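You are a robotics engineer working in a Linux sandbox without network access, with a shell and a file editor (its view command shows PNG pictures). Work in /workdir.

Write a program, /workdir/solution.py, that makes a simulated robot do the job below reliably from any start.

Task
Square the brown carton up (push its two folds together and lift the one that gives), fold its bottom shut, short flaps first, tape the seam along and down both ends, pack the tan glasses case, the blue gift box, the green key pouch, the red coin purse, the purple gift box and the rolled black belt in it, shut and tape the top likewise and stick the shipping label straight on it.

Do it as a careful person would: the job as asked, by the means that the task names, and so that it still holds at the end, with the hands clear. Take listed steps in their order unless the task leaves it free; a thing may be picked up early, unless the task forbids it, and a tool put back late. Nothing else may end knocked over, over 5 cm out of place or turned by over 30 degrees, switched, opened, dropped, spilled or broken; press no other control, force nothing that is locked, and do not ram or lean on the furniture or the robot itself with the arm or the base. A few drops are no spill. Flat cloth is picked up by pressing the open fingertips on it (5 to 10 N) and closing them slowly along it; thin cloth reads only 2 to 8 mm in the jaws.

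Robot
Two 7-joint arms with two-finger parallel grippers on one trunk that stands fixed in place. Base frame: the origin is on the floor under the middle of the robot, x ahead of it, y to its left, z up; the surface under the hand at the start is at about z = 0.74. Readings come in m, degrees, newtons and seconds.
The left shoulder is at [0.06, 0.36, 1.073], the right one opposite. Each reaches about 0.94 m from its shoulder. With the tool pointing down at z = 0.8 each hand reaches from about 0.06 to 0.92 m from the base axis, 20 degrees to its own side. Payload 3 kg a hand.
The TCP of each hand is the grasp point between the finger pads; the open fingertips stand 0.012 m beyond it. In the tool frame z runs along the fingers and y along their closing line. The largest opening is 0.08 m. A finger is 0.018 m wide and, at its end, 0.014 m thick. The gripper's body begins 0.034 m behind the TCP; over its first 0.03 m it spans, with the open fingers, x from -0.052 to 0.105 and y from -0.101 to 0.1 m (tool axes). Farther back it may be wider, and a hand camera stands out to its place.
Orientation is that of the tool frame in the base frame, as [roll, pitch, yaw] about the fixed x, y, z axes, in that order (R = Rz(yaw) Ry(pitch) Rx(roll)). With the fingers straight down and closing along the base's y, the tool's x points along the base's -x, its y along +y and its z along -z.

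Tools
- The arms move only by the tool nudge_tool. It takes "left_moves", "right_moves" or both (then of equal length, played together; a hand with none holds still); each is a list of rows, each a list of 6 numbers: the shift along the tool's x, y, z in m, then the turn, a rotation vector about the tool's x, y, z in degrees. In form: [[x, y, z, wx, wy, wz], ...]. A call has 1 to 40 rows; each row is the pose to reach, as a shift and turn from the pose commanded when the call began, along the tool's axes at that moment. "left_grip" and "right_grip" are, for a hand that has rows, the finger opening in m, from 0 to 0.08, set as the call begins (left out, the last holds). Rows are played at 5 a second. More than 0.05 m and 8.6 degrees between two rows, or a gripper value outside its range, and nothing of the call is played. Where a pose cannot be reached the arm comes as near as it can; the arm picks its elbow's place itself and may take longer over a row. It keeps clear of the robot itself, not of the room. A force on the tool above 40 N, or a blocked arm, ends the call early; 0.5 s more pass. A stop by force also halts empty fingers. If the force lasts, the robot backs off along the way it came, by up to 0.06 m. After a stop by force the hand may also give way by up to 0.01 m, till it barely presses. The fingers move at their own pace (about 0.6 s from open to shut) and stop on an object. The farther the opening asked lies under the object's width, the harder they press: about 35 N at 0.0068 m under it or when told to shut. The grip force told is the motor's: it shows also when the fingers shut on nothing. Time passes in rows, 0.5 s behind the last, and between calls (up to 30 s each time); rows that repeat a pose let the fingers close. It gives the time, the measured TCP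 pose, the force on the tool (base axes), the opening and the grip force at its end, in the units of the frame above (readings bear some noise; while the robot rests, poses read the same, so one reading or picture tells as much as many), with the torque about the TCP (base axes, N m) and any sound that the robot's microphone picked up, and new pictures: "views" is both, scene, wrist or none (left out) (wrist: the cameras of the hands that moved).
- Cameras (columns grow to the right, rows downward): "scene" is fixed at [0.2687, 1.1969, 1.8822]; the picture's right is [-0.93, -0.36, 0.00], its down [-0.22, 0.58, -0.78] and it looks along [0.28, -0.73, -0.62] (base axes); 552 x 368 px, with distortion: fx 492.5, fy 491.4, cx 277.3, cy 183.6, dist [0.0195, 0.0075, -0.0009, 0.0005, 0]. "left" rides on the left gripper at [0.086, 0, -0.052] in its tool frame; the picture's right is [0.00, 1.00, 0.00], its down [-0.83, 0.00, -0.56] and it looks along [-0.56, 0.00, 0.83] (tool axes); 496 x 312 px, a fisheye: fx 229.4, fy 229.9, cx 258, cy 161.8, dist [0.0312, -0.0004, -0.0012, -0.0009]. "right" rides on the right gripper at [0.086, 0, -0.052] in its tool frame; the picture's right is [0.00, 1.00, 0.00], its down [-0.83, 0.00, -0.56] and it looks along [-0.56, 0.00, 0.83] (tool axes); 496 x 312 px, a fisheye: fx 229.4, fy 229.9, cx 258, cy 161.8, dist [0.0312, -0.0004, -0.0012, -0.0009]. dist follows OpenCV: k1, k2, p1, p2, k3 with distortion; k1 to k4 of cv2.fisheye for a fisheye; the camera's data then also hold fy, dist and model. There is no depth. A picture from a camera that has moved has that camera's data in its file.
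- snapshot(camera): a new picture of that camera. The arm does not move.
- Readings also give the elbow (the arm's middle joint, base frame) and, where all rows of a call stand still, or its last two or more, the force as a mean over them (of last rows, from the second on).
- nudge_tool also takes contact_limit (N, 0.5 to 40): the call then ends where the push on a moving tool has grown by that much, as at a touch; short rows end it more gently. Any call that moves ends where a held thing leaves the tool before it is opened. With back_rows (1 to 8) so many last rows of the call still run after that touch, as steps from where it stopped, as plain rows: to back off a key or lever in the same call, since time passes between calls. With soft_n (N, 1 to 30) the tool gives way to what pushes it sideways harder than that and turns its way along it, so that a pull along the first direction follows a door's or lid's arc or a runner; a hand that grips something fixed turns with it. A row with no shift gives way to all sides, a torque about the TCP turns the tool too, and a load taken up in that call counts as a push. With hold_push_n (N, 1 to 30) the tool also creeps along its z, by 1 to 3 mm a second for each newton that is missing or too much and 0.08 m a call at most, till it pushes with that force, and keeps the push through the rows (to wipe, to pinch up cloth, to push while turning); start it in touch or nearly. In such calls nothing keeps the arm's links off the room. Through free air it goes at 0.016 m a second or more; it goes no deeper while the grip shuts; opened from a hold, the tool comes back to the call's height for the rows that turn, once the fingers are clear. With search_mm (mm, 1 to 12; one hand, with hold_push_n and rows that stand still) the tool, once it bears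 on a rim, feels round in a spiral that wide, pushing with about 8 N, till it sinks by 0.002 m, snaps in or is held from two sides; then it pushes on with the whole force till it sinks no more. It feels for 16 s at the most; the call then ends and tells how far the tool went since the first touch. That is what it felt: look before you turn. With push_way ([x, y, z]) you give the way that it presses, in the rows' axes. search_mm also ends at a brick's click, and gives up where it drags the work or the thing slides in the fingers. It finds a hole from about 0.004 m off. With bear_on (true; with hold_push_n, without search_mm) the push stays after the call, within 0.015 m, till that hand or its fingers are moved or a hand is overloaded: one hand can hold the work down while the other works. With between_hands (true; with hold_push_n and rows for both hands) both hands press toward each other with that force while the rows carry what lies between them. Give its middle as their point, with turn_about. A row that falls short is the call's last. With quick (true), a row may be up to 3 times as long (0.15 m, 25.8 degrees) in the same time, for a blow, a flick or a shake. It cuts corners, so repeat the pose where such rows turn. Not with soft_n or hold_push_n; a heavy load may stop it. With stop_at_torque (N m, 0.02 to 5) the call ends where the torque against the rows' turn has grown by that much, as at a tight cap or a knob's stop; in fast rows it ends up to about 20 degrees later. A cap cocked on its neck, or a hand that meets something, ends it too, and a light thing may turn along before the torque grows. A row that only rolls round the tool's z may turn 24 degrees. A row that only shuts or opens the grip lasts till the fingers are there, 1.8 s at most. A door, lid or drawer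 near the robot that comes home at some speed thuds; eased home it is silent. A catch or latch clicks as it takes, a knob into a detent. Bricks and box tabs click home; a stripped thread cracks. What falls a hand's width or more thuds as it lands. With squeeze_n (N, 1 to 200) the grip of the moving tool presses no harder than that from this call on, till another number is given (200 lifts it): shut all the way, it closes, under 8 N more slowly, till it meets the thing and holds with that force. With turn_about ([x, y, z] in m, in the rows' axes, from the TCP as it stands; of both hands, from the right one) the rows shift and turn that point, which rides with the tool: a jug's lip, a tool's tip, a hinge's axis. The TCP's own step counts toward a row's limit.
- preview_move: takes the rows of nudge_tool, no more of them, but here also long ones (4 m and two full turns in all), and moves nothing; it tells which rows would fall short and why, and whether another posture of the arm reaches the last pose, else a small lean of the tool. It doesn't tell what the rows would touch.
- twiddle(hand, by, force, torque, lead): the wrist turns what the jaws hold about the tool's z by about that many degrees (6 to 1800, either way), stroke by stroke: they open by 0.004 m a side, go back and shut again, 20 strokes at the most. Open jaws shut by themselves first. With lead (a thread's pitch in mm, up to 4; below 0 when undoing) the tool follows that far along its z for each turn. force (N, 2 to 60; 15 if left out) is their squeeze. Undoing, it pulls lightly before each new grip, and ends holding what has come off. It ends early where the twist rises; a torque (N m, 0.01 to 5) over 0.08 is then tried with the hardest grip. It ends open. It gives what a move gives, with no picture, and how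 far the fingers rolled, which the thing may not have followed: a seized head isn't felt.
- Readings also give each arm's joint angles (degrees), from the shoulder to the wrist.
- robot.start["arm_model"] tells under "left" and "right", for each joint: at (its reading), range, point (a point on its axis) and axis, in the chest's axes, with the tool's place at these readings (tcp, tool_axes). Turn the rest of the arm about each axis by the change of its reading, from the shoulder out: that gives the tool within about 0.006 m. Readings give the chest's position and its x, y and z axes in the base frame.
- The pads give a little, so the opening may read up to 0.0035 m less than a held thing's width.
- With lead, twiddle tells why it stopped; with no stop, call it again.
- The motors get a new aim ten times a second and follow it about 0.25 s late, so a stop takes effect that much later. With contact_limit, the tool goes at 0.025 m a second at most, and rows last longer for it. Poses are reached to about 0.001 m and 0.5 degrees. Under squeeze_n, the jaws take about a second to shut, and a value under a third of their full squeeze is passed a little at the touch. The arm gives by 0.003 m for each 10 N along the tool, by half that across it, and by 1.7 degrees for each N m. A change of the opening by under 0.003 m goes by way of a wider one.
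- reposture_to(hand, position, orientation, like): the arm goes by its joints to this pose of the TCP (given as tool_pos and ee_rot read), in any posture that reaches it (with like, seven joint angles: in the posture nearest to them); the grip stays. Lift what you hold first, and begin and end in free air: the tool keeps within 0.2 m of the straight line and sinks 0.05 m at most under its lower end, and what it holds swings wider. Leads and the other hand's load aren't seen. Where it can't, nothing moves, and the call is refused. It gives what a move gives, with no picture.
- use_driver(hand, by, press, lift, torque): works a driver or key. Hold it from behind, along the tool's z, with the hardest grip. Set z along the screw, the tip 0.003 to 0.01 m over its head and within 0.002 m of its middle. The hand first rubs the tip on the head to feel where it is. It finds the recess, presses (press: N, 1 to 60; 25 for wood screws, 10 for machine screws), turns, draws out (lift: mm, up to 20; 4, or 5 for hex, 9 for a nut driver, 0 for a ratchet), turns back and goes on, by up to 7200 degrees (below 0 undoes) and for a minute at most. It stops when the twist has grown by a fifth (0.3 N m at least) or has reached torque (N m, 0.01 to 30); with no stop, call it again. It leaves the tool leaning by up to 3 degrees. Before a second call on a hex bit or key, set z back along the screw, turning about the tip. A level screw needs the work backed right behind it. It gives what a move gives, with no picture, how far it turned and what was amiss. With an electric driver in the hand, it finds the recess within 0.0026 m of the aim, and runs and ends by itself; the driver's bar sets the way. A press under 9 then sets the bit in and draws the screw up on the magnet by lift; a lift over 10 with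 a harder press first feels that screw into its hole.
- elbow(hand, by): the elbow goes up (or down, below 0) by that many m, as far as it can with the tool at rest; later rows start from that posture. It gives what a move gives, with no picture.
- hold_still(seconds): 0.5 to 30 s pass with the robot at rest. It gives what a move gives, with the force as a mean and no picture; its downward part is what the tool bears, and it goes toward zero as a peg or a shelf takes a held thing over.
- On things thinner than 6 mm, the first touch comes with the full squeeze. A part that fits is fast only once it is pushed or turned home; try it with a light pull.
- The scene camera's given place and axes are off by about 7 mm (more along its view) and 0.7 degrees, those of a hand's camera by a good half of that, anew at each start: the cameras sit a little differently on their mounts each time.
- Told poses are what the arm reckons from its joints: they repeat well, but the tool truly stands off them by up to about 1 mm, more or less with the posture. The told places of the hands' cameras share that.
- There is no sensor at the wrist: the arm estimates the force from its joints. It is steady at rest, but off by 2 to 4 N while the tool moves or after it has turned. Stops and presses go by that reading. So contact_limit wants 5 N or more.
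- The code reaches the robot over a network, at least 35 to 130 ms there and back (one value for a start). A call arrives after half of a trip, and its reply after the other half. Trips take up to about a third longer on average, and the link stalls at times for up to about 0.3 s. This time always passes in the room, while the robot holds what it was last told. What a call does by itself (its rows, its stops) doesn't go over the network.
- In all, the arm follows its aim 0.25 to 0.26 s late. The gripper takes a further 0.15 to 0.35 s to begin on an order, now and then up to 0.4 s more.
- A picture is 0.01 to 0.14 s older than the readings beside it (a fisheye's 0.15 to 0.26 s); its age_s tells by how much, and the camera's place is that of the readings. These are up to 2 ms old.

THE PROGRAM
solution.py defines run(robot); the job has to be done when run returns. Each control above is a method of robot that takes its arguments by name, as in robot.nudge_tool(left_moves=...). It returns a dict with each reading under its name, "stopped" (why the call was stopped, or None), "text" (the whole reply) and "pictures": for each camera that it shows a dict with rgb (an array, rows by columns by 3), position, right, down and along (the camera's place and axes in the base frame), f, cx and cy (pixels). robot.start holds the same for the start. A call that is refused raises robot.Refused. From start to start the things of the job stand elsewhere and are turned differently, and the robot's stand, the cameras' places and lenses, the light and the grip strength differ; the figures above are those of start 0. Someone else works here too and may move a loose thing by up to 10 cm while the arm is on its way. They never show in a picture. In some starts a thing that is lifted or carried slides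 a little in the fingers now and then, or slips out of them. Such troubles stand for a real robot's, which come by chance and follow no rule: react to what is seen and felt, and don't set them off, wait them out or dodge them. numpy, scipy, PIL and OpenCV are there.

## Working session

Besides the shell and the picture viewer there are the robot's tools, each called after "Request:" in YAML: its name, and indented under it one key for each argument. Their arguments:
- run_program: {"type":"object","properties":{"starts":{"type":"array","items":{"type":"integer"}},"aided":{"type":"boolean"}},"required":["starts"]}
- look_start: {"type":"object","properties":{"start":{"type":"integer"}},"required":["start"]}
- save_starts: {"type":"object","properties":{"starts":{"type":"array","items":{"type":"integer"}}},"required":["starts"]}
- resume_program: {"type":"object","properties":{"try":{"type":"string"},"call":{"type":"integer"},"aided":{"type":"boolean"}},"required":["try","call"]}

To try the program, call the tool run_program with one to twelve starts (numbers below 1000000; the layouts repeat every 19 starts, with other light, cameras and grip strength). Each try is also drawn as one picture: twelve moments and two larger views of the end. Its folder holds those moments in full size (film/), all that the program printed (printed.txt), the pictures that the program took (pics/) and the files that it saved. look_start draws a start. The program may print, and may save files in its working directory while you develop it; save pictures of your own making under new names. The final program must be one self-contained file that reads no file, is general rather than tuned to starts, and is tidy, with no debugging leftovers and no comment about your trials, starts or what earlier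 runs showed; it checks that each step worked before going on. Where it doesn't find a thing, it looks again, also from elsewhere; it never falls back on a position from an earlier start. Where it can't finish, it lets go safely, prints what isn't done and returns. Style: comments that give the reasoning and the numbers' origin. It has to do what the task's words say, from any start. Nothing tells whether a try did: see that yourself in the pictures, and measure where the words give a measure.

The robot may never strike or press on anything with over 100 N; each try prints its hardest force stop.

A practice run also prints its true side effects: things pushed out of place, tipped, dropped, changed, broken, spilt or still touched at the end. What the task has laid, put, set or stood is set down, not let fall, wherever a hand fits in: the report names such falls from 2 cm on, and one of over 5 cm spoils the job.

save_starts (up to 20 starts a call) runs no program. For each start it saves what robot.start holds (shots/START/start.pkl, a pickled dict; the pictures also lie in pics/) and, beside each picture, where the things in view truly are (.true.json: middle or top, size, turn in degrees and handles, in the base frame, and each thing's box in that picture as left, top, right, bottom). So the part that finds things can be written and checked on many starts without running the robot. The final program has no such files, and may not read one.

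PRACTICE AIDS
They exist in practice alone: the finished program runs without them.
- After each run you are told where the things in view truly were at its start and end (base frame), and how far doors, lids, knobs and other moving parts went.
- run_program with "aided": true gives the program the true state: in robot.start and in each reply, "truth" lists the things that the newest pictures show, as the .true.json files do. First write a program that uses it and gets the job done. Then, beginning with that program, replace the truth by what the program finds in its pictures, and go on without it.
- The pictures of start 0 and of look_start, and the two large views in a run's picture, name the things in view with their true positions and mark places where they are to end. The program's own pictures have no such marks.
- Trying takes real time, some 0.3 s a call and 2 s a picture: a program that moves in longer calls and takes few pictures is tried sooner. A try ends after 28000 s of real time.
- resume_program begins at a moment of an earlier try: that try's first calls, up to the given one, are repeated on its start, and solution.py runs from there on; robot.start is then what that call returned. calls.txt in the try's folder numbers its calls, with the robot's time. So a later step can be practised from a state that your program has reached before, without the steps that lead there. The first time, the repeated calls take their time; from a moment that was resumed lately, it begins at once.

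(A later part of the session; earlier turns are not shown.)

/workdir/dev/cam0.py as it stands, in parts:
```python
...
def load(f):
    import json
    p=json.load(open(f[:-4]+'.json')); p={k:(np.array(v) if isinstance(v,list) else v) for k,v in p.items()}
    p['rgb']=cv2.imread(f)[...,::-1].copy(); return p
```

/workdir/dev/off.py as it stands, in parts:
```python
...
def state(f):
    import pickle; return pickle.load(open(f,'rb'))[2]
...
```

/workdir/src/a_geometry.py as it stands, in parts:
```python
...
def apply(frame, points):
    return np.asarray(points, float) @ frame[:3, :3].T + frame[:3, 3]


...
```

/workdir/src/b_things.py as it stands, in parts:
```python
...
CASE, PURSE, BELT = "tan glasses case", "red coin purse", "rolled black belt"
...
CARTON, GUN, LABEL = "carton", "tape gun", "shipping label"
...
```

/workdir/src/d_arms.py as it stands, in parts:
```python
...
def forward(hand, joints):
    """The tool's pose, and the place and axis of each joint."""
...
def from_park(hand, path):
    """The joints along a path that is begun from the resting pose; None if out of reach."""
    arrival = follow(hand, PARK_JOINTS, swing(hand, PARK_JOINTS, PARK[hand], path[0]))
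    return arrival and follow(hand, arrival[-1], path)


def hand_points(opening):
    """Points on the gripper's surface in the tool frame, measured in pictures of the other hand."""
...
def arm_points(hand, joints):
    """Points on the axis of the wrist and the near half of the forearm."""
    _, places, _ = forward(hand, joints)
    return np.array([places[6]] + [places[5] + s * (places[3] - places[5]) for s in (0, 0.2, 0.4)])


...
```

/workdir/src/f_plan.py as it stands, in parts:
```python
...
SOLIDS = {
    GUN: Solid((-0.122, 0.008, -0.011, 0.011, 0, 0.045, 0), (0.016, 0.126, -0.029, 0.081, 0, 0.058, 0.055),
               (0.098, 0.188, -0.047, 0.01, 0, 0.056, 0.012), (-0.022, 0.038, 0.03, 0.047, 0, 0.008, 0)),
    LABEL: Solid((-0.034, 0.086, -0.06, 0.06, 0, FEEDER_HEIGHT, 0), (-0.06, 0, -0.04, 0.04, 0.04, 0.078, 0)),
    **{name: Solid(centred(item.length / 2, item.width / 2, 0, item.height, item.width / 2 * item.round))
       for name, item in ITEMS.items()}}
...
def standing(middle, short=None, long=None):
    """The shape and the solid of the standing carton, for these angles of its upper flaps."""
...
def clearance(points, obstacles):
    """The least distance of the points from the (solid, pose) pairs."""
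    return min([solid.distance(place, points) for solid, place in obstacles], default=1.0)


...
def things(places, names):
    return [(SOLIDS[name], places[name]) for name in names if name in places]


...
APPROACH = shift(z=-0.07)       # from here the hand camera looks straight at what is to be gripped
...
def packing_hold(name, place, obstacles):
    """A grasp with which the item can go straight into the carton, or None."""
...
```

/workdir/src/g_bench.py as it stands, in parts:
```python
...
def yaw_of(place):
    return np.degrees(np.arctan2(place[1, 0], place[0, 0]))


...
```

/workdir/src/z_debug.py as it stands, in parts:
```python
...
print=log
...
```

```bash
cd /workdir && sed -n 380,720p src/h_job.py
```

```text
        # Round both edges the roller stays clear of the card, where it would catch; the tape wraps by itself.
        self.roll((ON_WALL, 0, 1), (END + 0.011, 0.008, 1), (END + 0.005, 0.016, 1),
                  (END - 0.004, 0.02, 1), (END - 0.014, 0.021, 0))
        heights = np.arange(0.018, 0.002, -0.001)
        z = heights[self.press("right", [self.gun_at(END - 0.014, height, 0) for height in heights], Z, 5)]
        self.roll((0.04, z, 0), step=0.008)
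        self.expect(self.places[CARTON], None, None)
        self.change_hold()
        self.arms.sounds = ""
        # The arm cannot fold up enough to keep the gun upright, so it leans more and more.
        self.roll((-0.05, z, -20), (-0.08, z, -35), (-0.112, z - 0.002, -50), (-0.12, z - 0.002, -55), step=0.01)
        if "rip" not in self.arms.sounds:
            raise Trouble("no tape came off the roll along the seam")
        self.roll((-END - 0.004, z, -55), (-END - 0.012, 0.008, -60), (-ON_WALL - 0.006, -0.01, -70),
                  (-ON_WALL - 0.006, -0.023, -78), step=0.006)

    def tape_near_wall(self):
        arms, top = self.arms, self.long_creases()
        arms.sounds = ""
        depths = np.arange(-0.002, 0.02, 0.002) - ON_WALL
        touch = depths[self.press("right", [self.gun_at(x, -0.023, -78) for x in depths], -top[:3, 0], 4.5)]
        for x in touch + np.arange(0.001, 0.008, 0.002):
            self.roll((x, -0.023, -78))
            if "rip" in arms.sounds:
                break
        self.roll((x + 0.001, -TAPE_LEG, -78))
        # Standing the gun up on its roller brings the blade to the tape, at about 40 degrees.
        self.roll(*[(x, -TAPE_LEG, lean) for lean in sweep(-78, -46, 4)], step=0.02)
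        for depth, lean in product((0, 0.003, 0.006), (-42, -38)):
            self.roll((x + depth, -TAPE_LEG, lean), step=0.008)
            if "snap" in arms.sounds:
                break
        self.roll((-ON_WALL - 0.05, -TAPE_LEG, lean), step=0.012)
        arms.move({"right": shift(0, -0.2, 0.05) @ top @ taping(-ON_WALL - 0.06, -0.05, -20)})
        arms.move({"left": UP @ arms.aim["left"]})
        if "rip" not in arms.sounds or "snap" not in arms.sounds:
            raise Trouble("the tape was not heard to take on the near wall and to be cut")

    def change_hold(self):
        """The left hand leaves the seam to the gun and holds the carton from the side."""
        top = self.long_creases()
        self.arms.move({"left": [shift(z=0.04) @ top @ HOLD_ASTRIDE, top @ shift(0, 0.17, 0.06) @ HOLD_ASTRIDE,
                                 top @ shift(-0.03, 0.08, 0.05) @ HOLD_ASIDE, top @ shift(z=0.02) @ HOLD_ASIDE]})
        self.arms.land({"left": top @ HOLD_ASIDE})

    def seal(self):
        """One strip: up the far wall, along the seam toward the robot, and down the near wall."""
        if not self.strip_cut:
            self.bring_to_station()
            self.park("right")
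            self.travel({"left": shift(z=0.11) @ self.long_creases() @ HOLD_ASTRIDE}, grip=0.08)
            self.arms.land({"left": self.long_creases() @ HOLD_ASTRIDE})
            self.fetch_gun()
            self.raise_gun()
            self.tape_far_wall()
            self.tape_seam()
            self.tape_near_wall()
            self.strip_cut = True
        if self.gun_home is not None:       # the gun has slipped on its way back
            self.fetch_gun()
        if self.load:
            self.put_back()
        self.strip_cut = False
        for where, contrast in self.tape_contrasts().items():
            if contrast < 0.1:
                raise Trouble(f"no tape is seen on the {where}")

    def tape_contrasts(self):
        """By how much the strip's log red/blue exceeds that of the card beside it; tape gives about 0.5."""
        self.watch_carton()
        top = self.long_creases()
        hand = "left" if top[1, 3] > 0.025 else "right"     # the one that is nearer to the far wall
        self.park(OTHER[hand])
        self.travel({hand: top @ level(END, 0, -130 * SIDE[hand], 0) @ pose((-0.05, 0, 0.05), rot(Y, 15) @ DOWN)})
        far, = self.look(hand)
        self.travel({hand: top @ pose((-END - 0.05, 0, 0.1), DOWN)})
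        near, = self.look(hand)
        self.park(hand)

        def contrast(view, start, end):
            middle, *sides = (np.mean(view.tones_along(top @ shift(y=y), start, end) @ (1, -1, 0)) for y in (0, -0.05, 0.05))
            return middle - np.mean(sides)

        return {"far wall": contrast(far, (END, 0, -0.015), (END, 0, -0.035)),
                "seam's far half": contrast(near, (0.02, 0, BOARD / 2), (0.1, 0, BOARD / 2)),
                "seam's near half": contrast(near, (-0.02, 0, BOARD / 2), (-0.11, 0, BOARD / 2)),
                "near wall": contrast(near, (-END, 0, -0.015), (-END, 0, -0.035))}

    # ---- turning it over and opening the top

    def turn_over(self):
        """Clamp the long walls and roll the carton end over end."""
        self.watch_carton()
        start = self.places[CARTON] @ shift(z=ON_FLAPS)
        goal = level(0.665, self.station[1, 3], -5)
        high, end = shift(z=0.07) @ start, goal @ shift(z=ON_BOTTOM + 0.001)

        def below(hand, room):      # fingers pointing a little up, so that the camera clears the flaps
            return clamping(hand, FLANK + room, -0.01, -180, -12)

        self.park(*HANDS)
        self.travel({hand: start @ below(hand, 0.03) for hand in HANDS}, grip=0.07)
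        self.clamp(both(start, below, [-0.004]))
        self.arms.move({hand: [high @ clamping(hand, FLANK - 0.004, 0.01 * cos(roll), roll) for roll in sweep(-180, 0, 6)]
                        + [between(high, shift(z=0.08) @ end, s) @ clamping(hand, FLANK - 0.004, 0.01, 0, 30 * s)
                           for s in np.linspace(0.2, 1, 5)] + [shift(z=0.008) @ end @ clamping_low(hand, -0.004)]
                        for hand in HANDS}, step=0.02)
        self.arms.move(both(end, clamping_low, [-0.004]), step=0.004)
        self.arms.move(both(end, clamping_low, [0.022]), step=0.01)
        self.middle = ON_BOTTOM
        self.expect(goal, 0, 0)

    def spread(self, creases, tool, opening):
        self.travel({hand: UP @ creases @ tool(hand, -9) for hand in HANDS}, grip=opening)
        self.arms.move(both(creases, tool, sweep(-9, 70, 10)))
        self.arms.move(both(creases, tool, sweep(70, 10, 10)))
        self.arms.move({hand: UP @ self.arms.aim[hand] for hand in HANDS})

    def spread_long_flaps(self):
        """Upright flaps would be in the wrist's way when the hand reaches down to the floor."""
        self.park(*HANDS)
        self.watch_carton()
        self.spread(self.long_creases(), spreading_long, 0.08)
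        self.expect(self.places[CARTON], 0, SPREAD)

    def turn_for_packing(self):
        def near_short_flap(_):
            return pose((BOARD / 2 - END, 0, ON_BOTTOM + SHORT_CREASE + FLAP - 0.013), rot(Z, -90) @ DOWN)

        self.turn_carton("left", near_short_flap, 0, packing_place(self.station))

    def spread_short_flaps(self):
        self.watch_carton()
        self.spread(self.short_creases(), spreading_short, 0.06)
        self.expect(self.places[CARTON], SPREAD, SPREAD)

    # ---- packing

    def floor(self):
        return self.places[CARTON] @ level(0, 0, 90, FLOOR)

    def pack(self, name, y, level_, push_to):
        """Set the item down at y, level_ above the floor, and push it on until its near side is at push_to."""
        item = ITEMS[name]

        def hold_now():
            return packing_hold(name, self.places[name], self.obstacles(name))

        for _ in range(4):
            if not self.free_item(name, self.obstacles()[-1:], hold_now):
                raise Trouble(f"the fingers cannot get at the {name}")
            hold = hold_now()
            if self.approach(name, hold):
                break
        else:
            raise Trouble(f"the {name} is not seen clearly")
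        hand, way = hold.hand, np.sign(push_to)
        self.pick(name, hold)
        self.travel({hand: self.floor() @ inside(0, 0.26)}, self.load.corners)
        if self.locate(CARTON, self.look(hand)) is None:
            raise Trouble("the carton is not seen under the hand")
        # The gripper is nearly as long as the carton; tilting it takes the fingers farther toward an end.
        # The stack's first item comes down on the roomy side too, so that no finger lands on a neighbour.
        floor, side = self.floor(), way or int(level_ < 0)

        def over(y, tilt, room):
            return floor @ inside(y, level_ + room + item.grip_height * cos(tilt) + item.width / 2 * abs(sin(tilt)), tilt)

        self.arms.move({hand: [floor @ inside(0, 0.23), floor @ inside(0, 0.14),
                               floor @ inside(0.022 * side, 0.11, 12 * side), over(0.022 * side, 12 * side, 0.02)]}, step=0.03)
        self.put_down(hand, [over(0.022 * side, 12 * side, 0.006), over(y, 12 * way, 0.006), over(y, 12 * way, 0)],
                      item.width + 0.007)
        del self.places[name]
        self.arms.move({hand: floor @ inside(y, max(level_, 0) + item.height + 0.028, 12 * way)})
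        if way:
            self.push_along(hand, floor, item, way, abs(push_to))
        self.arms.move({hand: [shift(z=0.04) @ self.arms.aim[hand], floor @ inside(0, 0.15), floor @ inside(0, 0.26)]}, rest=2)
        self.arms.settle(hand)
        if self.seen_inside(item, hand, level_ + item.height) < 0.2:
            self.lost = name
            raise Trouble(f"the {name} is not seen in the carton")

    def seen_inside(self, item, hand, height):
        """How much of the item's colours shows in the carton at this height, as a share of its top."""
        cells = list(product(sweep(-WIDTH / 2, WIDTH / 2, 0.004), sweep(-LENGTH / 2, LENGTH / 2, 0.004), [height]))
        share = self.look(hand)[0].share(item.shape.colours, apply(self.floor(), cells))
        return share * LENGTH * WIDTH / (item.length * item.width)

    def push_along(self, hand, floor, item, way, distance):
        """Shut fingers go down beside the item; as they open, the back of one pushes it toward the end."""
        height, behind = item.height, -way * max(0.026, item.width / 2)
        self.arms.move({hand: [floor @ inside(0, height + 0.028), floor @ inside(behind, height + 0.028, -15 * way)]}, grip=0)
        self.arms.move({hand: floor @ inside(behind, height + 0.002, -15 * way)}, contact_limit=8)
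        upright = floor @ inside(-way * FINGER_THICKNESS, height - 0.002)
        self.arms.move({hand: upright}, step=0.005, turn=3)
        opening = min(0.08, 2 * distance)
        end = floor @ inside(way * (distance - FINGER_THICKNESS - opening / 2), height - 0.002)
        self.arms.move({hand: [upright] * 3 + [end]}, step=0.005, grip=opening)

    # ---- labelling

    def label_site(self):
        """As the leaflet on the table shows it: lengthwise, in the middle of one long flap."""
        return self.long_creases() @ shift(0, -FLANK / 2, BOARD / 2)

    def peel_label(self):
        self.park("right")
        self.visit(LABEL, {"left": pose((-0.03, 0, 0.24), rot(Y, -10) @ rot(Z, -90) @ DOWN)}, grip=0.08)
        label, (tool, opening) = self.places[LABEL] @ shift(z=FEEDER_HEIGHT), pinching_tab(0)
        self.arms.move({"left": [label @ shift(-0.02, 0, z) @ tool for z in (0.06, -0.003)]}, grip=opening)
        self.arms.move({"left": label @ shift(z=-0.002) @ tool}, step=0.005, rest=2)
        for tool, opening in map(pinching_tab, (20, 38, TAB_PITCH)):
            self.arms.move({"left": label @ tool}, step=0.003, grip=opening, rest=4, squeeze_n=15)
        self.arms.move({"left": label @ shift(-0.024, 0, 0.018) @ tool}, step=0.002)
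        self.arms.move({"left": label @ shift(-0.03, 0, 0.11) @ tool}, step=0.02, rest=2)
        far_end = np.linspace((0.05, 0.01, 0), (0.05, 0.03, 0), 20)
        if self.look("left")[0].share(["white"], apply(label, far_end)) > 0.5:
            raise Trouble("the label stayed on its feeder")

    def stick_label(self):
        self.watch_carton()
        self.peel_label()
        arms = self.arms
        for x, z in ((0, 0.2), (-0.06, 0.26), (0.06, 0.24)):
            self.travel({"left": self.label_site() @ laying_label(65, 0.09),
                         "right": self.label_site() @ pose((x, -0.19, z), rot(Z, 90) @ DOWN)}, LABEL_LOAD)
            if self.locate(CARTON, self.look(*HANDS)) is not None:
                break
        else:
            raise Trouble("the carton is not seen under the label")
        site = self.label_site()
        arms.move({"left": [site @ laying_label(65, room) for room in (0.04, 0.01)]})
        arms.move({"left": [site @ laying_label(angle, 0.001) for angle in sweep(65, 0, 5)]}, step=0.008)
        # The glue holds on the lower finger too, so the right hand keeps the label down while it is drawn off.
        arms.move({"right": [site @ shift(0.03, -0.03) @ holding_label(0.06), site @ holding_label(0.008)]}, grip=0.01)
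        self.press("right", [site @ holding_label(-depth) for depth in np.arange(0, 0.01, 0.0015)], Z, 7)
        arms.grip("left", 0.012)
        arms.move({"left": arms.aim["left"] @ shift(z=-0.03)}, step=0.004)
        arms.move({"left": site @ shift(-0.03, 0.03, 0.12) @ laying_label(0, 0)})
        arms.move({"right": site @ holding_label(0.05)})
        self.park("left")

    def press_label(self):
        """Press each third on, near its sides and in its middle; 6 mm beyond the touch give about 12 N."""
        site = self.label_site()
        self.travel({"right": site @ at((TAB, 0, 0.05), DOWN)})
        for opening, x in product((0.04, 0.004), (TAB, 0, -TAB)):
            above, pressed = (site @ at((x, 0, z), DOWN) for z in (0.01, -0.006))
            self.arms.move({"right": above}, grip=opening, rest=4)
            self.arms.move({"right": [pressed] * 5 + [above]}, step=0.002)
            self.arms.settle("right")
        self.check_label()

    def check_label(self):
        self.watch_carton()
        expected = self.label_site() @ shift(z=-FEEDER_HEIGHT)
        (seen,), (support,) = fit(self.look(*HANDS), [(LABEL_SHAPE, expected)], (12, 5, 2))
        if support < FOUND or apart(seen, expected)[1] > 5:
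            raise Trouble("the label is not seen lying straight on the carton")

    # ---- the whole

    def steps(self):
        return [("look over the table", self.look_around),
                ("make room round the carton", self.make_room),
                ("square the carton up", self.square_up),
                ("stand it bottom up", self.stand_up),
                ("fold the short bottom flaps", partial(self.fold_short_flaps, 156, 20)),
                ("turn the bottom's seam to the robot", self.turn_for_taping),
                ("fold the long bottom flaps", self.fold_long_flaps),
                ("tape the bottom", self.seal),
                ("turn the carton over", self.turn_over),
                ("spread the long top flaps", self.spread_long_flaps),
                ("turn the carton for packing", self.turn_for_packing),
                ("spread the short top flaps", self.spread_short_flaps),
                *[(f"pack the {entry[0]}", partial(self.pack, *entry)) for entry in PACKING],
                ("fold the short top flaps", partial(self.fold_short_flaps, 149, 120)),
                ("turn the top's seam to the robot", self.turn_for_taping),
                ("fold the long top flaps", self.fold_long_flaps),
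                ("tape the top", self.seal),
                ("lay the label on the top", self.stick_label),
                ("press the label on", self.press_label),
                ("take the hands away", partial(self.park, *HANDS))]

    def withdraw(self, trouble):
        """Get the hands out of the work, and empty."""
        arms = self.arms
        if not self.load:
            arms.retrace()
        elif isinstance(trouble, Slipped):
            if self.load.name == GUN:
                self.gun_home = self.load.taken_at
            self.lost, self.load, arms.trail = self.load.name, None, []
        else:
            if self.load.name == GUN and arms.aim["right"][2, 2] > -0.3:
                # The raised gun comes off the card, then leaves to the right and stands up about its roller.
                off = shift(z=0.008) @ arms.aim["right"] @ shift(0.012, 0.02)
                aside = at(apply(off, ROLLER) + (-0.03, -0.2, 0), taping(0, 0, -10)[:3, :3], ROLLER)
                with suppress(Trouble):
                    arms.move({"right": [off, aside]}, step=0.012)
            self.put_back()
        self.park(*HANDS)

    def take_stock(self):
        """Find what has left the fingers, and see where the trouble has left the carton."""
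        if self.lost in ITEMS:
            self.find_fallen(self.lost)
        elif self.lost:
            self.places.pop(self.lost, None)
            self.survey([self.lost])
        self.lost = None
        if CARTON in self.places:
            self.watch_carton()

    def do(self):
        steps, troubles, setbacks = self.steps(), [], (Trouble, self.arms.robot.Refused)
        while steps and len(troubles) < TRIES:
            text, step = steps[0]
            try:
                if troubles:
                    self.withdraw(troubles[-1])
                    self.take_stock()
                step()
                steps, troubles = steps[1:], []
            except setbacks as trouble:
                print(f"Trying to {text}: {trouble}.")
                troubles.append(trouble)
        if troubles:
            with suppress(*setbacks):
                self.withdraw(troubles[-1])
        print("Not done: " + "; ".join(text for text, _ in steps) if steps else "Done.")


def run(robot):
    Job(robot).do()
```

```bash
cd /workdir && cat dev/ed.py dev/off.py dev/dry.py dev/s.sh dev/step.sh dev/t8.py dev/t9.py; ls runs | tail -12
```

```text
def sub(f,*pairs):
    import glob
    p=glob.glob('/workdir/src/'+f+'*')[0]; s=open(p).read()
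    for a,b in zip(pairs[::2],pairs[1::2]):
        assert s.count(a)>=1,(f,a); s=s.replace(a,b)
    open(p,'w').write(s)
def cut(f,a,b,new):
    import glob
    p=glob.glob('/workdir/src/'+f+'*')[0]; s=open(p).read()
    i=s.index(a); j=s.index(b,i+1) if b else len(s)
    open(p,'w').write(s[:i]+new+s[j:])
# offline helpers: loads src modules
import sys,glob,re,json,time; sys.path.insert(0,'/workdir/dev')
for f in sorted(glob.glob('/workdir/src/[a-y]_*.py')): exec(compile(open(f).read(),f,'exec'))
from lay import things as things_
def loadpic(f):
    p=json.load(open(f[:-4]+'.json')); p={k:(np.array(v) if isinstance(v,list) else v) for k,v in p.items()}
    p['rgb']=cv2.imread(f)[...,::-1].copy(); return p
_C=pose([0.086,0,-0.052],np.array([[0,1,0],[-.8268,0,-.5625],[-.5625,0,.8268]]).T)
def loadview(f,mounts,opening=0.08):
    p=loadpic(f); told=pose(p['position'],np.column_stack([p[a] for a in('right','down','along')]))
    return View(p,'left' if 'left' in f else 'right',told@inverse(_C),opening,mounts)
def truth(s):
    d=things_(s%19); o={}
    extra={8:([0.798,-0.173],5),16:([0.777,-0.269],7)}
    if s%19 in extra: d['red tape gun']=dict(centre=extra[s%19][0],yaw=extra[s%19][1])
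    L=lambda n,a=0: level(*d[n]['centre'][:2],d[n]['yaw']+a)
    for n in ATTITUDES: o[n]=L(n)
    o[GUN]=L('red tape gun')@shift(-.034,-.017); o[LABEL]=L('shipping label',90); o[CARTON]=L('brown carton',90)@shift(0,-.085)
    return o
def yaw_(T): return np.degrees(np.arctan2(T[1,0],T[0,0]))
def draw(view,items,sc=2):
    im=cv2.resize(np.uint8(view.picture['rgb'][...,::-1]*(0.5+0.5*view.open[...,None])),None,fx=sc,fy=sc,interpolation=cv2.INTER_CUBIC)
    for sh,pl in items:
        for q in view.outline(sh,pl)[1]: cv2.circle(im,tuple(np.int32((q+.5)*sc)),1,(0,0,255),-1)
        for q in view.edges(sh,pl,2)[1]: cv2.circle(im,tuple(np.int32((q+.5)*sc)),1,(0,255,255),-1)
    return im[::-1,::-1]
def tile(ims,cols):
    ims=list(ims)
    while len(ims)%cols: ims.append(ims[0]*0)
    return np.vstack([np.hstack(ims[i:i+cols]) for i in range(0,len(ims),cols)])
_COL=dict(table=(140,140,60),wall=(60,160,60),card=(90,140,190),beige=(170,200,220),tan=(30,110,220),tape=(0,200,255),red=(0,0,255),blue=(255,80,0),green=(0,255,0),purple=(200,0,160),dark=(30,30,30),grey=(150,150,150),white=(255,255,255))
def classes(view,sc=1):
    return cv2.resize(np.uint8([_COL[n] for n in COLOUR_NAMES])[view.colour],None,fx=sc,fy=sc,interpolation=cv2.INTER_NEAREST)[::-1,::-1]
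def state(f):
    import pickle; return pickle.load(open(f,'rb'))[2]
def loadloc(f):
    import pickle; d=pickle.load(open(f,'rb'))
    d['views']=[View(dict(p,rgb=cv2.imdecode(p['rgb'],1)),h,t,o,d['mounts']) for p,h,t,o in d['views']]; return d
def rect_(view,frame,us,vs,f):
    U,V=np.meshgrid(us,vs); P=np.stack(np.broadcast_arrays(*f(U,V)),-1); return sample(np.uint8(view.picture['rgb'][...,::-1]),view.project(apply(frame,P)))
# kinematic dry run of the whole job: dry.py "range(19)"; numbers >= 19 are random mixtures of layouts
exec(open('/workdir/dev/off.py').read())
from scipy.spatial.distance import cdist
cv2.setNumThreads(1)
def y0(P): return (P[CARTON][1,3]+P[GUN][1,3]+.317+P[LABEL][1,3]-.35)/3
def layout(s):
    P=truth(s)
    if s<19: return P
    r=np.random.default_rng(s); Y0=r.uniform(-.08,.19)
    while 1:
        Q={}
        for n in [CARTON,GUN,LABEL,*ATTITUDES]:
            for k in range(60):
                O=truth(r.integers(19)); T=shift(r.normal()*.008,Y0-y0(O)+r.normal()*.012)@O[n]@level(0,0,r.uniform(-90,90) if n in ITEMS else r.normal()*3,0)
                if min(np.hypot(*(T[:3,3]-SHOULDER[h])[:2]) for h in HANDS)<.886 and gap(SOLIDS.get(n,FLAT_SOLID),T,[(SOLIDS.get(m,FLAT_SOLID),p) for m,p in Q.items()])>(.02 if n in ITEMS else .002): Q[n]=T; break
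        if len(Q)==9: return Q
def ik(hand,q,goal):
    for _ in range(25):
        tool,places,axes=forward(hand,q)
        miss=np.r_[goal[:3,3]-tool[:3,3],.3*turn_vector(goal[:3,:3]@tool[:3,:3].T)]
        if abs(miss).max()<3e-4: break
        J=np.vstack([np.cross(axes,tool[:3,3]-places).T,.3*axes.T])
        q=np.clip(q+np.degrees(J.T@np.linalg.solve(J@J.T+1e-4*np.eye(6),miss)),*JOINT_LIMITS.T)
    return q,abs(miss).max()
class FA(Arms):
    def __init__(s,job):
        s.job=job; s.aim={'left':pose((.56,.173,1.038),DOWN),'right':pose((.613,-.325,1.01),DOWN)}; s.q={'left':np.array([15.7,-.3,4.9,124,0,56.3,20.6]),'right':np.array([5,5,-1.4,121.9,.2,53.2,3.6])}
        s.w=dict(left=.08,right=.08); s.trail=[]; s.sounds=''; s.robot=type('R',(),dict(Refused=KeyError))
    def tool(s,h): return s.aim[h].copy()
    def joints(s,h): return s.q[h]
    def force(s,h): return np.zeros(3)
    def opening(s,h): return s.w[h]
    sounds=property(lambda s:"rip snap",lambda s,v:0)
    def wait(s,x): pass
    def straighten(s,h):
        if abs(s.q[h]-PARK_JOINTS).max()>12: s.q[h]=ik(h,PARK_JOINTS,PARK[h])[0]
    def grip(s,h,o,squeeze=200):
        j=s.job
        if o==0: f=sys._getframe(1); o=f.f_locals['hold'].width if 'hold' in f.f_locals else .022 if 'gun' in f.f_code.co_name else .003
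        s.w[h]=o; return o
    def play(s,rows,opt):
        j=s.job
        for h in rows[0]: s.w[h]=opt.get(h+'_grip',s.w[h])
        for row in rows:
            for h,T in row.items():
                if np.dot(apart(T,s.aim[h]),(1,.002))<1e-4: continue
                s.q[h],m=ik(h,s.q[h],T); s.aim[h]=T
                if m>1e-3: j.note(h[0]+' SHORT',-m*1000,0)
                mg=np.minimum(s.q[h]-JOINT_LIMITS[:,0],JOINT_LIMITS[:,1]-s.q[h]); j.note('%s j%d'%(h[0],mg.argmin()+1),mg.min(),5)
                pts=apply(T,hand_points(s.w[h])); ap=arm_points(h,s.q[h])
                if j.load and j.load.hand==h and T[2,3]>j.load.taken_at[2,3]+.005: pts=np.vstack([pts,apply(T,np.vstack(j.load.corners))])
                j.note(h[0]+' arm-table',(ap[:,2].min()-TABLE-ARM_RADIUS)*1000,5)
                for n,p in j.places.items():
                    if n==CARTON or n==j.focus or j.load and n==j.load.name or apart(p,T)[0]>.5: continue
                    j.note(h[0]+' '+n.split()[0],1000*min(SOLIDS[n].distance(p,pts),SOLIDS[n].distance(p,ap)-ARM_RADIUS+.004),3)
            A,B=(np.vstack([arm_points(h,s.q[h]),apply(s.aim[h],[(0,0,-.13)])]) for h in HANDS); j.note('arms',cdist(A,B).min()*1000-116,5)
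        return False
class Dry(Job):
    def __init__(s,P):
        global Arms
        A=Arms; Arms=lambda r: FA(s); super().__init__(None); Arms=A
        s.P=P; s.notes={}; s.focus=None; s.sq=0; s.shifts=0
    def note(s,k,v,lim):
        if v<lim:
            f=sys._getframe(1)
            while 'h_job' not in f.f_code.co_filename: f=f.f_back
            k+='@%s%d'%(f.f_code.co_name,f.f_lineno)
            s.notes[s.i,k]=min(v,s.notes.get((s.i,k),lim))
    def look(s,*h): return [type('V',(),dict(share=lambda *a:0,tones_along=lambda s,f,a,b,c=[0]:np.array([(c.append(0),len(c)%3==2)[1],0,0])))()]*len(h)
    def survey(s,names):
        for v in s.overview(): break
        s.places.update(s.P)
    def map_table(s,v):
        y=y0(s.P); s.bare=((MAP_X>.55)&(MAP_X<1.0))[:,None]&((MAP_Y>min(y-.58,min(s.P[n][1,3] for n in s.P)-.06))&(MAP_Y<y+.66))
    def locate(s,n,v): return 0
    def approach(s,n,h): s.focus=n; return super().approach(n,h)
    def visit(s,n,*a,**k): super().visit(n,*a,**k); s.focus=n
    def shift_item(s,*a): s.shifts+=1; return super().shift_item(*a)
    def press(s,h,poses,way,f,*a,**k): i=len(poses)//2-1; s.arms.move({h:poses[i]}); return i
    def squeeze(s): s.sq+=8; return s.sq
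    def handle_distance(s): return 0
    def check_label(s): pass
    def check_tape(s,*a): pass
    def seen_inside(s,*a): return 1
def sim(k):
    global print
    print=lambda *a: None
    j=Dry(layout(k)); o=''
    for j.i,(t,f) in enumerate(j.steps()):
        try: f()
        except Trouble as e: o='TROUBLE %d %s'%(j.i,e); break
    return '%d st%.2f sh%d '%(k,j.station[1,3],j.shifts)+', '.join('%d:%s %.0f'%(*a,v) for a,v in j.notes.items())+' '+o
if __name__=='__main__':
    from multiprocessing import Pool
    for r in Pool(2).imap(sim,eval(sys.argv[1])): print(r,flush=True)
#!/bin/bash
# s.sh [prefix]: troubles and doubtful looks only
cd /workdir; P=${1:-$(ls runs | tail -1 | cut -c1-3)}
for R in runs/$P*; do echo "## $R"; python3 - $R/log.txt <<'PY'
import sys,re
step=None
for l in open(sys.argv[1]):
    l=l.rstrip()
    if l.startswith('STEP'): step=l; continue
    show=False
    if l.startswith('LOC'):
        f=[float(x) for x in re.findall(r' f([\d.]+)',l)]; e=re.search(r'err\((.*?)\)',l); o=re.search(r'off (\w+)',l)[1]
        show=max(f)<.7 or (e and max(abs(float(x)) for x in e[1].split())>4) or o=='None' or int(o)>15
    elif re.match(r' c\d',l): show=bool(re.search('STOP|SHORT|REFUSED|thud',l)) and 'changed by as much' not in l
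    elif l.startswith('droop'): show=abs(float(l.split()[1]))>3
    elif l.startswith('INSIDE'): show=float(l.split()[1])<.55
    elif l.startswith('SURVEY') and step and step.startswith('STEP 0'): show=not l.startswith('SURVEY 6') or bool(re.search(r'[ (]-?([4-9]|\d\d)[ )]',l[9:]))
    elif l.startswith(('TAPE','label','Done','END')): print('  '+l); continue
    else: show=not l.startswith(('SHIFT','Trying'))
    if show:
        if step: print(step); step=None
        print('  '+l[:700 if l.startswith(('EXC',' ')) else 230][:330])
PY
done; date
#!/bin/bash
# step.sh run from [to]: all log lines of these steps
cd /workdir; sed -n "/^STEP $2 /,/^STEP $((${3:-$2}+1)) /p" $(ls -d runs/$1* | tail -1)/log.txt | cut -c1-${W:-230}
exec(open('/workdir/dev/off.py').read())
ims=[]
for f in sys.argv[1:]:
    d=loadloc(f); n=d['name']; h,mid,sh,lo=d['carton']
    S=SHAPES[n] if n!=CARTON else standing(mid,sh,lo)[0] if h[0]<.13 else FLAT_SHAPE if h[2]<.01 else lying(88)[0]
    for v in d['views']: ims+=[draw(v,[(S,d['true'] if d['true'] is not None else d['prior'])],1),classes(v)]
cv2.imwrite('/workdir/v/a.png',tile(ims,2))
exec(open('/workdir/dev/off.py').read())
ims=[]
for R in sys.argv[1:]:
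    d=loadloc(glob.glob('runs/%s*/sur_9.pkl'%R)[0]); V=d['views']
    xs,ys=np.arange(1.3,.5,-.003),np.arange(.9,-.75,-.003)
    U,W=np.meshgrid(ys,xs); P=np.stack([W,U,0*U+TABLE],-1); t=0; w=0
    for v in V:
        k=sample(v.open,v.project(P))*v.trust(P)**3; t=t+k[...,None]*sample(v.rgb,v.project(P)); w=w+k
    im=np.uint8(t/(w[...,None]+1e-30))[...,::-1].copy()
    for x in (.9,1.0): cv2.line(im,(0,int((1.3-x)/.003)),(550,int((1.3-x)/.003)),(0,0,255),1)
    for y in (-.2,0,.2): cv2.line(im,(int((.9-y)/.003),0),(int((.9-y)/.003),140),(0,0,255),1)
    ims.append(im)
cv2.imwrite('v/a.png',tile(ims,2))
060_start140
060_start143
061_start156
061_start159
062_start175
062_start178
063_start153
063_start155
063_start161
063_start169
064_start153
064_start169
```

```bash
cd /workdir && dev/s.sh 064 | cut -c1-250; ls runs/064_start169 | tr '\n' ' '
```

```text
## runs/064_start153
STEP 1 make room round the carton @9
   c17 t44 |L 633 248 783 F0,-1,2 w4  STOP stopped in row 2 (left hand): the force on the tool passed its limit at 40 N (the readings are from after the stop); the commanded pose is now the measured one
  TROUBLE a move was stopped: stopped in row 2 (left hand): the force on the tool passed its limit at 40 N (the readings are from after the stop); the commanded pose is now the measured one
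  TAPE 0.21 0.43 0.48 0.76
STEP 12 pack the blue gift box @222
  LOC carton (642 -0 -91.6) err(0 1 0) off 2 f0.63 s0.57 f0.08 f0.06 f0.09 f0.07 f0.09 f0.06
STEP 13 pack the red coin purse @254
  LOC carton (642 -0 -91.6) err(-1 28 2) off None f0.17 s0.52 f0.05 f0.06 f0.05 f0.07 f0.03 f0.07 f0.03
  TROUBLE the carton is not seen under the hand
  LOC carton (644 -25 -93.1) err(1 3 1) off 26 f0.90
STEP 17 pack the rolled black belt @353
   c361 t884 |L 655 452 835 F0,1,-3 w15  STOP stopped in row 1 (left hand): the held thing left the tool; the commanded pose is now the measured one
  TROUBLE the load slipped out of the fingers
  TAPE 0.25 0.41 0.48 0.74
STEP 22 lay the label on the top @479
   c507 t1324 |L 585 -31 906 F-1,-3,0 w12  SHORT left hand out of reach, approached as far as the arm can: row 1 (row 1: the arm would meet the other arm; short by 0.024 m and 0.0 degrees)
  TROUBLE a hand could not reach its pose
STEP 22 lay the label on the top @523
  LOC shipping (792 422 -15.2) err(155 469 -3) off None f0.01 s0.06
  SURVEY s0.00 s0.00 s0.00
  TROUBLE not seen on the table: shipping label
STEP 22 lay the label on the top @548
  LOC shipping (792 422 -15.2) err(155 469 -3) off None f0.00 s0.06
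  SURVEY s0.00 s0.00 s0.00
  TROUBLE not seen on the table: shipping label
STEP 22 lay the label on the top @573
  LOC shipping (792 422 -15.2) err(155 469 -3) off None f0.01 s0.06
  SURVEY s0.00 s0.00 s0.00
  TROUBLE not seen on the table: shipping label
STEP 22 lay the label on the top @599
  LOC shipping (792 422 -15.2) err(155 469 -3) off None f0.01 s0.06
  SURVEY s0.00 s0.00 s0.00
  TROUBLE not seen on the table: shipping label
  Not done: lay the label on the top; press the label on; take the hands away
  END @622
## runs/064_start169
STEP 1 make room round the carton @9
  LOC red (962 327 73.8) err(-1 -1 -0) off 58 f0.16 s0.93 f1.00
STEP 7 tape the bottom @74
  LOC carton (646 49 -10.6) err(5 0 -1) off 8 f0.80
  TAPE 0.31 0.41 0.52 0.78
STEP 12 pack the blue gift box @173
  LOC blue (892 -334 -49.2) err(-1 1 -0) off None f0.47 s0.90 f0.43 f0.41 f0.28 f0.27 f0.20 f0.32 f0.51
  SURVEY 6 blue(-1 0 -0)
  LOC blue (888 -337 -43.5) err(-5 -2 5) off 10 f0.64 s0.90 f0.61 f0.41 f0.30 f0.17 f0.17 f0.39 f0.26
STEP 13 pack the red coin purse @218
  TROUBLE the fingers cannot get at the red coin purse
STEP 13 pack the red coin purse @222
  TROUBLE the fingers cannot get at the red coin purse
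  LOC carton (619 52 -92.0) err(-0 5 1) off 1 f0.84
STEP 13 pack the red coin purse @226
  TROUBLE the fingers cannot get at the red coin purse
STEP 13 pack the red coin purse @230
  TROUBLE the fingers cannot get at the red coin purse
STEP 13 pack the red coin purse @235
  TROUBLE the fingers cannot get at the red coin purse
  Not done: pack the red coin purse; pack the green key pouch; pack the tan glasses case; pack the purple gift box; pack the rolled black belt; fold the short top flaps; turn the top's seam to the robot; fold the long top flaps; tap
  END @236
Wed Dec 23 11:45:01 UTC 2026
calls.txt film film.png loc_12.pkl loc_130.pkl loc_140.pkl loc_152.pkl loc_159.pkl loc_169.pkl loc_176.pkl loc_189.pkl loc_19.pkl loc_199.pkl loc_202.pkl loc_208.pkl loc_222.pkl loc_226.pkl loc_23.pkl loc_230.pkl loc_235.pkl loc_26.pkl loc_42.pkl loc_50.pkl loc_58.pkl loc_69.pkl loc_77.pkl loc_82.pkl log.txt pics printed.txt solution.py state_0.pkl state_137.pkl state_147.pkl state_156.pkl state_166.pkl state_173.pkl state_218.pkl state_222.pkl state_226.pkl state_23.pkl state_230.pkl state_235.pkl state_39.pkl state_47.pkl state_55.pkl state_66.pkl state_74.pkl state_9.pkl sur_185.pkl sur_9.pkl 
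```

```bash
cd /workdir && python3 - <<'E'
import json,glob
for s in (0,1,4):
    f=glob.glob('shots/%d/pics/*scene*.true.json'%s)[0]
    d=json.load(open(f))
    d=d if isinstance(d,list) else d.get('things',d)
    print(s)
    for t in d:
        if 'flap' in t['name'] or 'wall' in t['name']: continue
        print('  ',{k:v for k,v in t.items() if k not in('box',)})
E
```

```text
0
   {'name': 'brown carton', 'centre': [0.708, -0.007, 0.742], 'size': [0.24, 0.101, 0.004], 'yaw': -105.0, 'tilt': 0, 'foot_top_z': [0.74, 0.743]}
   {'name': 'tan glasses case', 'centre': [0.753, 0.232, 0.756], 'size': [0.134, 0.049, 0.032], 'yaw': 85.0, 'tilt': 0, 'foot_top_z': [0.74, 0.772]}
   {'name': 'brown carton inside', 'top': [0.665, 0.004, 0.828], 'size': [0.228, 0.158], 'yaw': -105.0}
   {'name': 'blue gift box', 'centre': [0.856, -0.623, 0.751], 'size': [0.095, 0.058, 0.022], 'yaw': 150.0, 'tilt': 0, 'foot_top_z': [0.74, 0.762]}
   {'name': 'green key pouch', 'centre': [0.818, -0.505, 0.751], 'size': [0.084, 0.04, 0.022], 'yaw': -62.0, 'tilt': 0, 'foot_top_z': [0.74, 0.762]}
   {'name': 'red coin purse', 'centre': [0.904, -0.104, 0.752], 'size': [0.074, 0.05, 0.024], 'yaw': -137.0, 'tilt': 0, 'foot_top_z': [0.74, 0.764]}
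   {'name': 'purple gift box', 'centre': [0.62, -0.58, 0.754], 'size': [0.07, 0.045, 0.028], 'yaw': 58.0, 'tilt': 0, 'foot_top_z': [0.74, 0.768]}
   {'name': 'rolled black belt', 'centre': [0.667, 0.213, 0.755], 'size': [0.056, 0.056, 0.03], 'yaw': -47.0, 'tilt': 0, 'foot_top_z': [0.74, 0.77]}
   {'name': 'shipping label', 'centre': [0.876, 0.267, 0.815], 'size': [0.076, 0.114, 0.0], 'yaw': -102.0, 'tilt': 0, 'foot_top_z': [0.814, 0.816]}
   {'name': 'red tape gun', 'centre': [0.784, -0.36, 0.769], 'size': [0.307, 0.125, 0.058], 'yaw': -8.0, 'tilt': 0, 'foot_top_z': [0.74, 0.798], 'handles': [[0.689, -0.364, 0.769]]}
1
   {'name': 'tan glasses case', 'centre': [0.614, 0.364, 0.756], 'size': [0.134, 0.049, 0.032], 'yaw': -32.0, 'tilt': 0, 'foot_top_z': [0.74, 0.772]}
   {'name': 'brown carton inside', 'top': [0.686, 0.086, 0.828], 'size': [0.228, 0.158], 'yaw': -88.0}
   {'name': 'blue gift box', 'centre': [0.786, -0.384, 0.751], 'size': [0.095, 0.058, 0.022], 'yaw': 0.0, 'tilt': 0, 'foot_top_z': [0.74, 0.762]}
   {'name': 'green key pouch', 'centre': [0.627, -0.434, 0.751], 'size': [0.084, 0.04, 0.022], 'yaw': 93.0, 'tilt': 0, 'foot_top_z': [0.74, 0.762]}
   {'name': 'red coin purse', 'centre': [0.825, 0.293, 0.752], 'size': [0.074, 0.05, 0.024], 'yaw': -173.0, 'tilt': 0, 'foot_top_z': [0.74, 0.764]}
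   {'name': 'purple gift box', 'centre': [0.922, -0.465, 0.754], 'size': [0.07, 0.045, 0.028], 'yaw': -127.0, 'tilt': 0, 'foot_top_z': [0.74, 0.768]}
   {'name': 'rolled black belt', 'centre': [0.628, 0.246, 0.755], 'size': [0.056, 0.056, 0.03], 'yaw': -6.0, 'tilt': 0, 'foot_top_z': [0.74, 0.77]}
   {'name': 'shipping label', 'centre': [0.79, 0.422, 0.815], 'size': [0.076, 0.114, 0.0], 'yaw': -105.0, 'tilt': 0, 'foot_top_z': [0.814, 0.816]}
   {'name': 'red tape gun', 'centre': [0.731, -0.266, 0.769], 'size': [0.307, 0.125, 0.058], 'yaw': -4.0, 'tilt': 0, 'foot_top_z': [0.74, 0.798], 'handles': [[0.636, -0.277, 0.769]]}
   {'name': 'label feeder', 'centre': [0.816, 0.415, 0.777], 'size': [0.12, 0.118, 0.075], 'yaw': -105.0, 'tilt': 0, 'foot_top_z': [0.74, 0.815]}
4
   {'name': 'brown carton', 'centre': [0.652, 0.251, 0.742], 'size': [0.24, 0.101, 0.004], 'yaw': -68.0, 'tilt': 0, 'foot_top_z': [0.74, 0.743]}
   {'name': 'tan glasses case', 'centre': [0.719, 0.694, 0.756], 'size': [0.134, 0.049, 0.032], 'yaw': -99.0, 'tilt': 0, 'foot_top_z': [0.74, 0.772]}
   {'name': 'brown carton inside', 'top': [0.61, 0.234, 0.828], 'size': [0.228, 0.158], 'yaw': -68.0}
   {'name': 'blue gift box', 'centre': [0.772, -0.292, 0.751], 'size': [0.095, 0.058, 0.022], 'yaw': 25.0, 'tilt': 0, 'foot_top_z': [0.74, 0.762]}
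   {'name': 'green key pouch', 'centre': [0.603, -0.247, 0.751], 'size': [0.084, 0.04, 0.022], 'yaw': -114.0, 'tilt': 0, 'foot_top_z': [0.74, 0.762]}
   {'name': 'red coin purse', 'centre': [0.626, 0.457, 0.752], 'size': [0.074, 0.05, 0.024], 'yaw': 143.0, 'tilt': 0, 'foot_top_z': [0.74, 0.764]}
   {'name': 'purple gift box', 'centre': [0.926, -0.238, 0.754], 'size': [0.07, 0.045, 0.028], 'yaw': 44.0, 'tilt': 0, 'foot_top_z': [0.74, 0.768]}
   {'name': 'rolled black belt', 'centre': [0.87, 0.68, 0.755], 'size': [0.056, 0.056, 0.03], 'yaw': 101.0, 'tilt': 0, 'foot_top_z': [0.74, 0.77]}
   {'name': 'shipping label', 'centre': [0.839, 0.538, 0.815], 'size': [0.076, 0.114, 0.0], 'yaw': -97.0, 'tilt': 0, 'foot_top_z': [0.814, 0.816]}
   {'name': 'red tape gun', 'centre': [0.755, -0.088, 0.769], 'size': [0.307, 0.125, 0.058], 'yaw': -8.0, 'tilt': 0, 'foot_top_z': [0.74, 0.798], 'handles': [[0.66, -0.093, 0.769]]}
```

```bash
cd /workdir && W=120 dev/step.sh 064_start153 13 | head -40; cat > /tmp/a.py <<'E'
exec(open('/workdir/dev/off.py').read())
st=state('runs/064_start153/state_254.pkl')
P=st['places']
for n,p in P.items(): print(n,np.round(p[:2,3],3),round(yaw_of(p)))
cs=standing(st['middle'],st['short'],st['long'])[1]
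obs=things(P,[n for n in SOLIDS if n!=PURSE])+[(cs,P[CARTON])]
h=packing_hold(PURSE,P[PURSE],obs)
print(h)
if h:
  T=P[PURSE]@h.tool
  q=from_park(h.hand,[T@APPROACH,T])[-1]; print(q.round())
  _,pl,ax=forward(h.hand,q); print(pl.round(3),ax.round(2))
  print(clearance(arm_points(h.hand,q),obs[-1:]), clearance(apply(T,hand_points(h.opening)),obs[-1:]))
E
python3 /tmp/a.py
```

```text
STEP 13 pack the red coin purse @254
 c255 t657 |R 560 -380 1080 F0,0,-1 w80 
 c256 t659 reposture_to |R 560 -380 1080 F-1,0,-1 w80 
 c257 t665 |L 818 236 826 F-1,-3,0 w80 
 c258 snap rbf=90
LOC red (841 249 29.6) err(2 -0 -0) off 1 f1.00
 c259 t667 |L 826 240 798 F0,-3,-2 w68 
 c260 t669 |L 835 245 760 F-1,0,2 w68 
 c261 t670 |L 835 245 760 F0,0,3 w49 
 c262 t672 |L 834 245 830 F0,1,1 w49 
 c263 t678 |L 650 -1 1007 F1,0,0 w49 
LOC carton (642 -0 -91.6) err(-1 28 2) off None f0.17 s0.52 f0.05 f0.06 f0.05 f0.07 f0.03 f0.07 f0.03
TROUBLE the carton is not seen under the hand
Trying to pack the red coin purse: the carton is not seen under the hand.
 c265 t688 |L 836 244 870 F-1,1,2 w49 
 c266 t690 |L 834 246 772 F-2,-1,1 w49 
 c267 t691 |L 834 246 760 F2,0,4 w49 
 c268 t692 |L 834 246 759 F2,0,0 w68 
 c269 t693 |L 834 245 828 F1,-1,1 w68 
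 c270 t700 |L 560 380 1081 F2,4,-1 w80 
 c271 t705 |L 613 190 1069 F2,0,1 w80 |R 612 -190 1068 F0,2,-6 w80 
LOC carton (644 -25 -93.1) err(1 3 1) off 26 f0.90
STEP 13 pack the red coin purse @273
 c274 t710 |L 560 380 1080 F2,2,0 w80 |R 561 -380 1081 F0,-2,-1 w80 
 c275 t716 |L 818 237 826 F2,0,0 w80 
LOC red (841 249 29.0) err(2 -0 -0) off 1 f1.00
 c277 t718 |L 825 240 798 F1,2,0 w68 
 c278 t720 |L 834 244 759 F0,0,0 w68 
 c279 t722 |L 834 244 759 F0,0,0 w49 
 c280 t723 |L 833 245 829 F0,0,0 w49 
 c281 t729 |L 653 -26 1009 F2,3,-1 w49 
LOC carton (644 -24 -92.9) err(1 4 1) off 1 f0.79
 c283 t732 |L 651 -47 788 F1,1,-1 w49 
 c284 t734 |L 651 -46 768 F2,-1,0 w49 
 c285 t735 |L 650 -46 768 F1,-2,0 w57 
 c286 t736 |L 650 -46 800 F1,-2,0 w57 
 c287 t738 |L 653 1 800 F0,-3,0 w0 
 c288 t739 |L 652 2 775 F0,0,1 w0 
 c289 t741 |L 652 -10 770 F0,1,-1 w0 
 c290 t744 |L 650 -37 770 F0,1,1 w80 
carton [ 0.642 -0.   ] -92
tape gun [ 0.695 -0.281] -4
shipping label [0.792 0.422] -15
green key pouch [ 0.627 -0.435] -88
red coin purse [0.841 0.248] 30
tan glasses case [0.616 0.365] -32
purple gift box [ 0.922 -0.468] 52
rolled black belt [0.66  0.448] 0
Hold(hand='left', tool=array([[ 9.65925826e-01, -1.22464680e-16,  2.58819045e-01,
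        -8.00000000e-03],
       [-1.18291797e-16, -1.00000000e+00, -3.16961915e-17,
         9.79717439e-19],
       [ 2.58819045e-01,  0.00000000e+00, -9.65925826e-01,
         1.92000000e-02],
       [ 0.00000000e+00,  0.00000000e+00,  0.00000000e+00,
         1.00000000e+00]]), opening=0.068, width=0.05)
[   3.   63.   10.   69.  -29.   39. -123.]
[[0.06  0.36  1.073]
 [0.06  0.36  1.073]
 [0.06  0.36  1.073]
 [0.378 0.331 1.143]
 [0.711 0.259 0.947]
 [0.711 0.259 0.947]
 [0.787 0.218 0.959]] [[ 0.    0.   -1.  ]
 [ 0.05  1.    0.  ]
 [-0.89  0.04 -0.45]
 [ 0.12  0.98 -0.15]
 [-0.72  0.19  0.67]
 [ 0.44  0.87  0.22]
 [-0.22 -0.13  0.97]]
0.08295020840121005 0.0526042856392413
```

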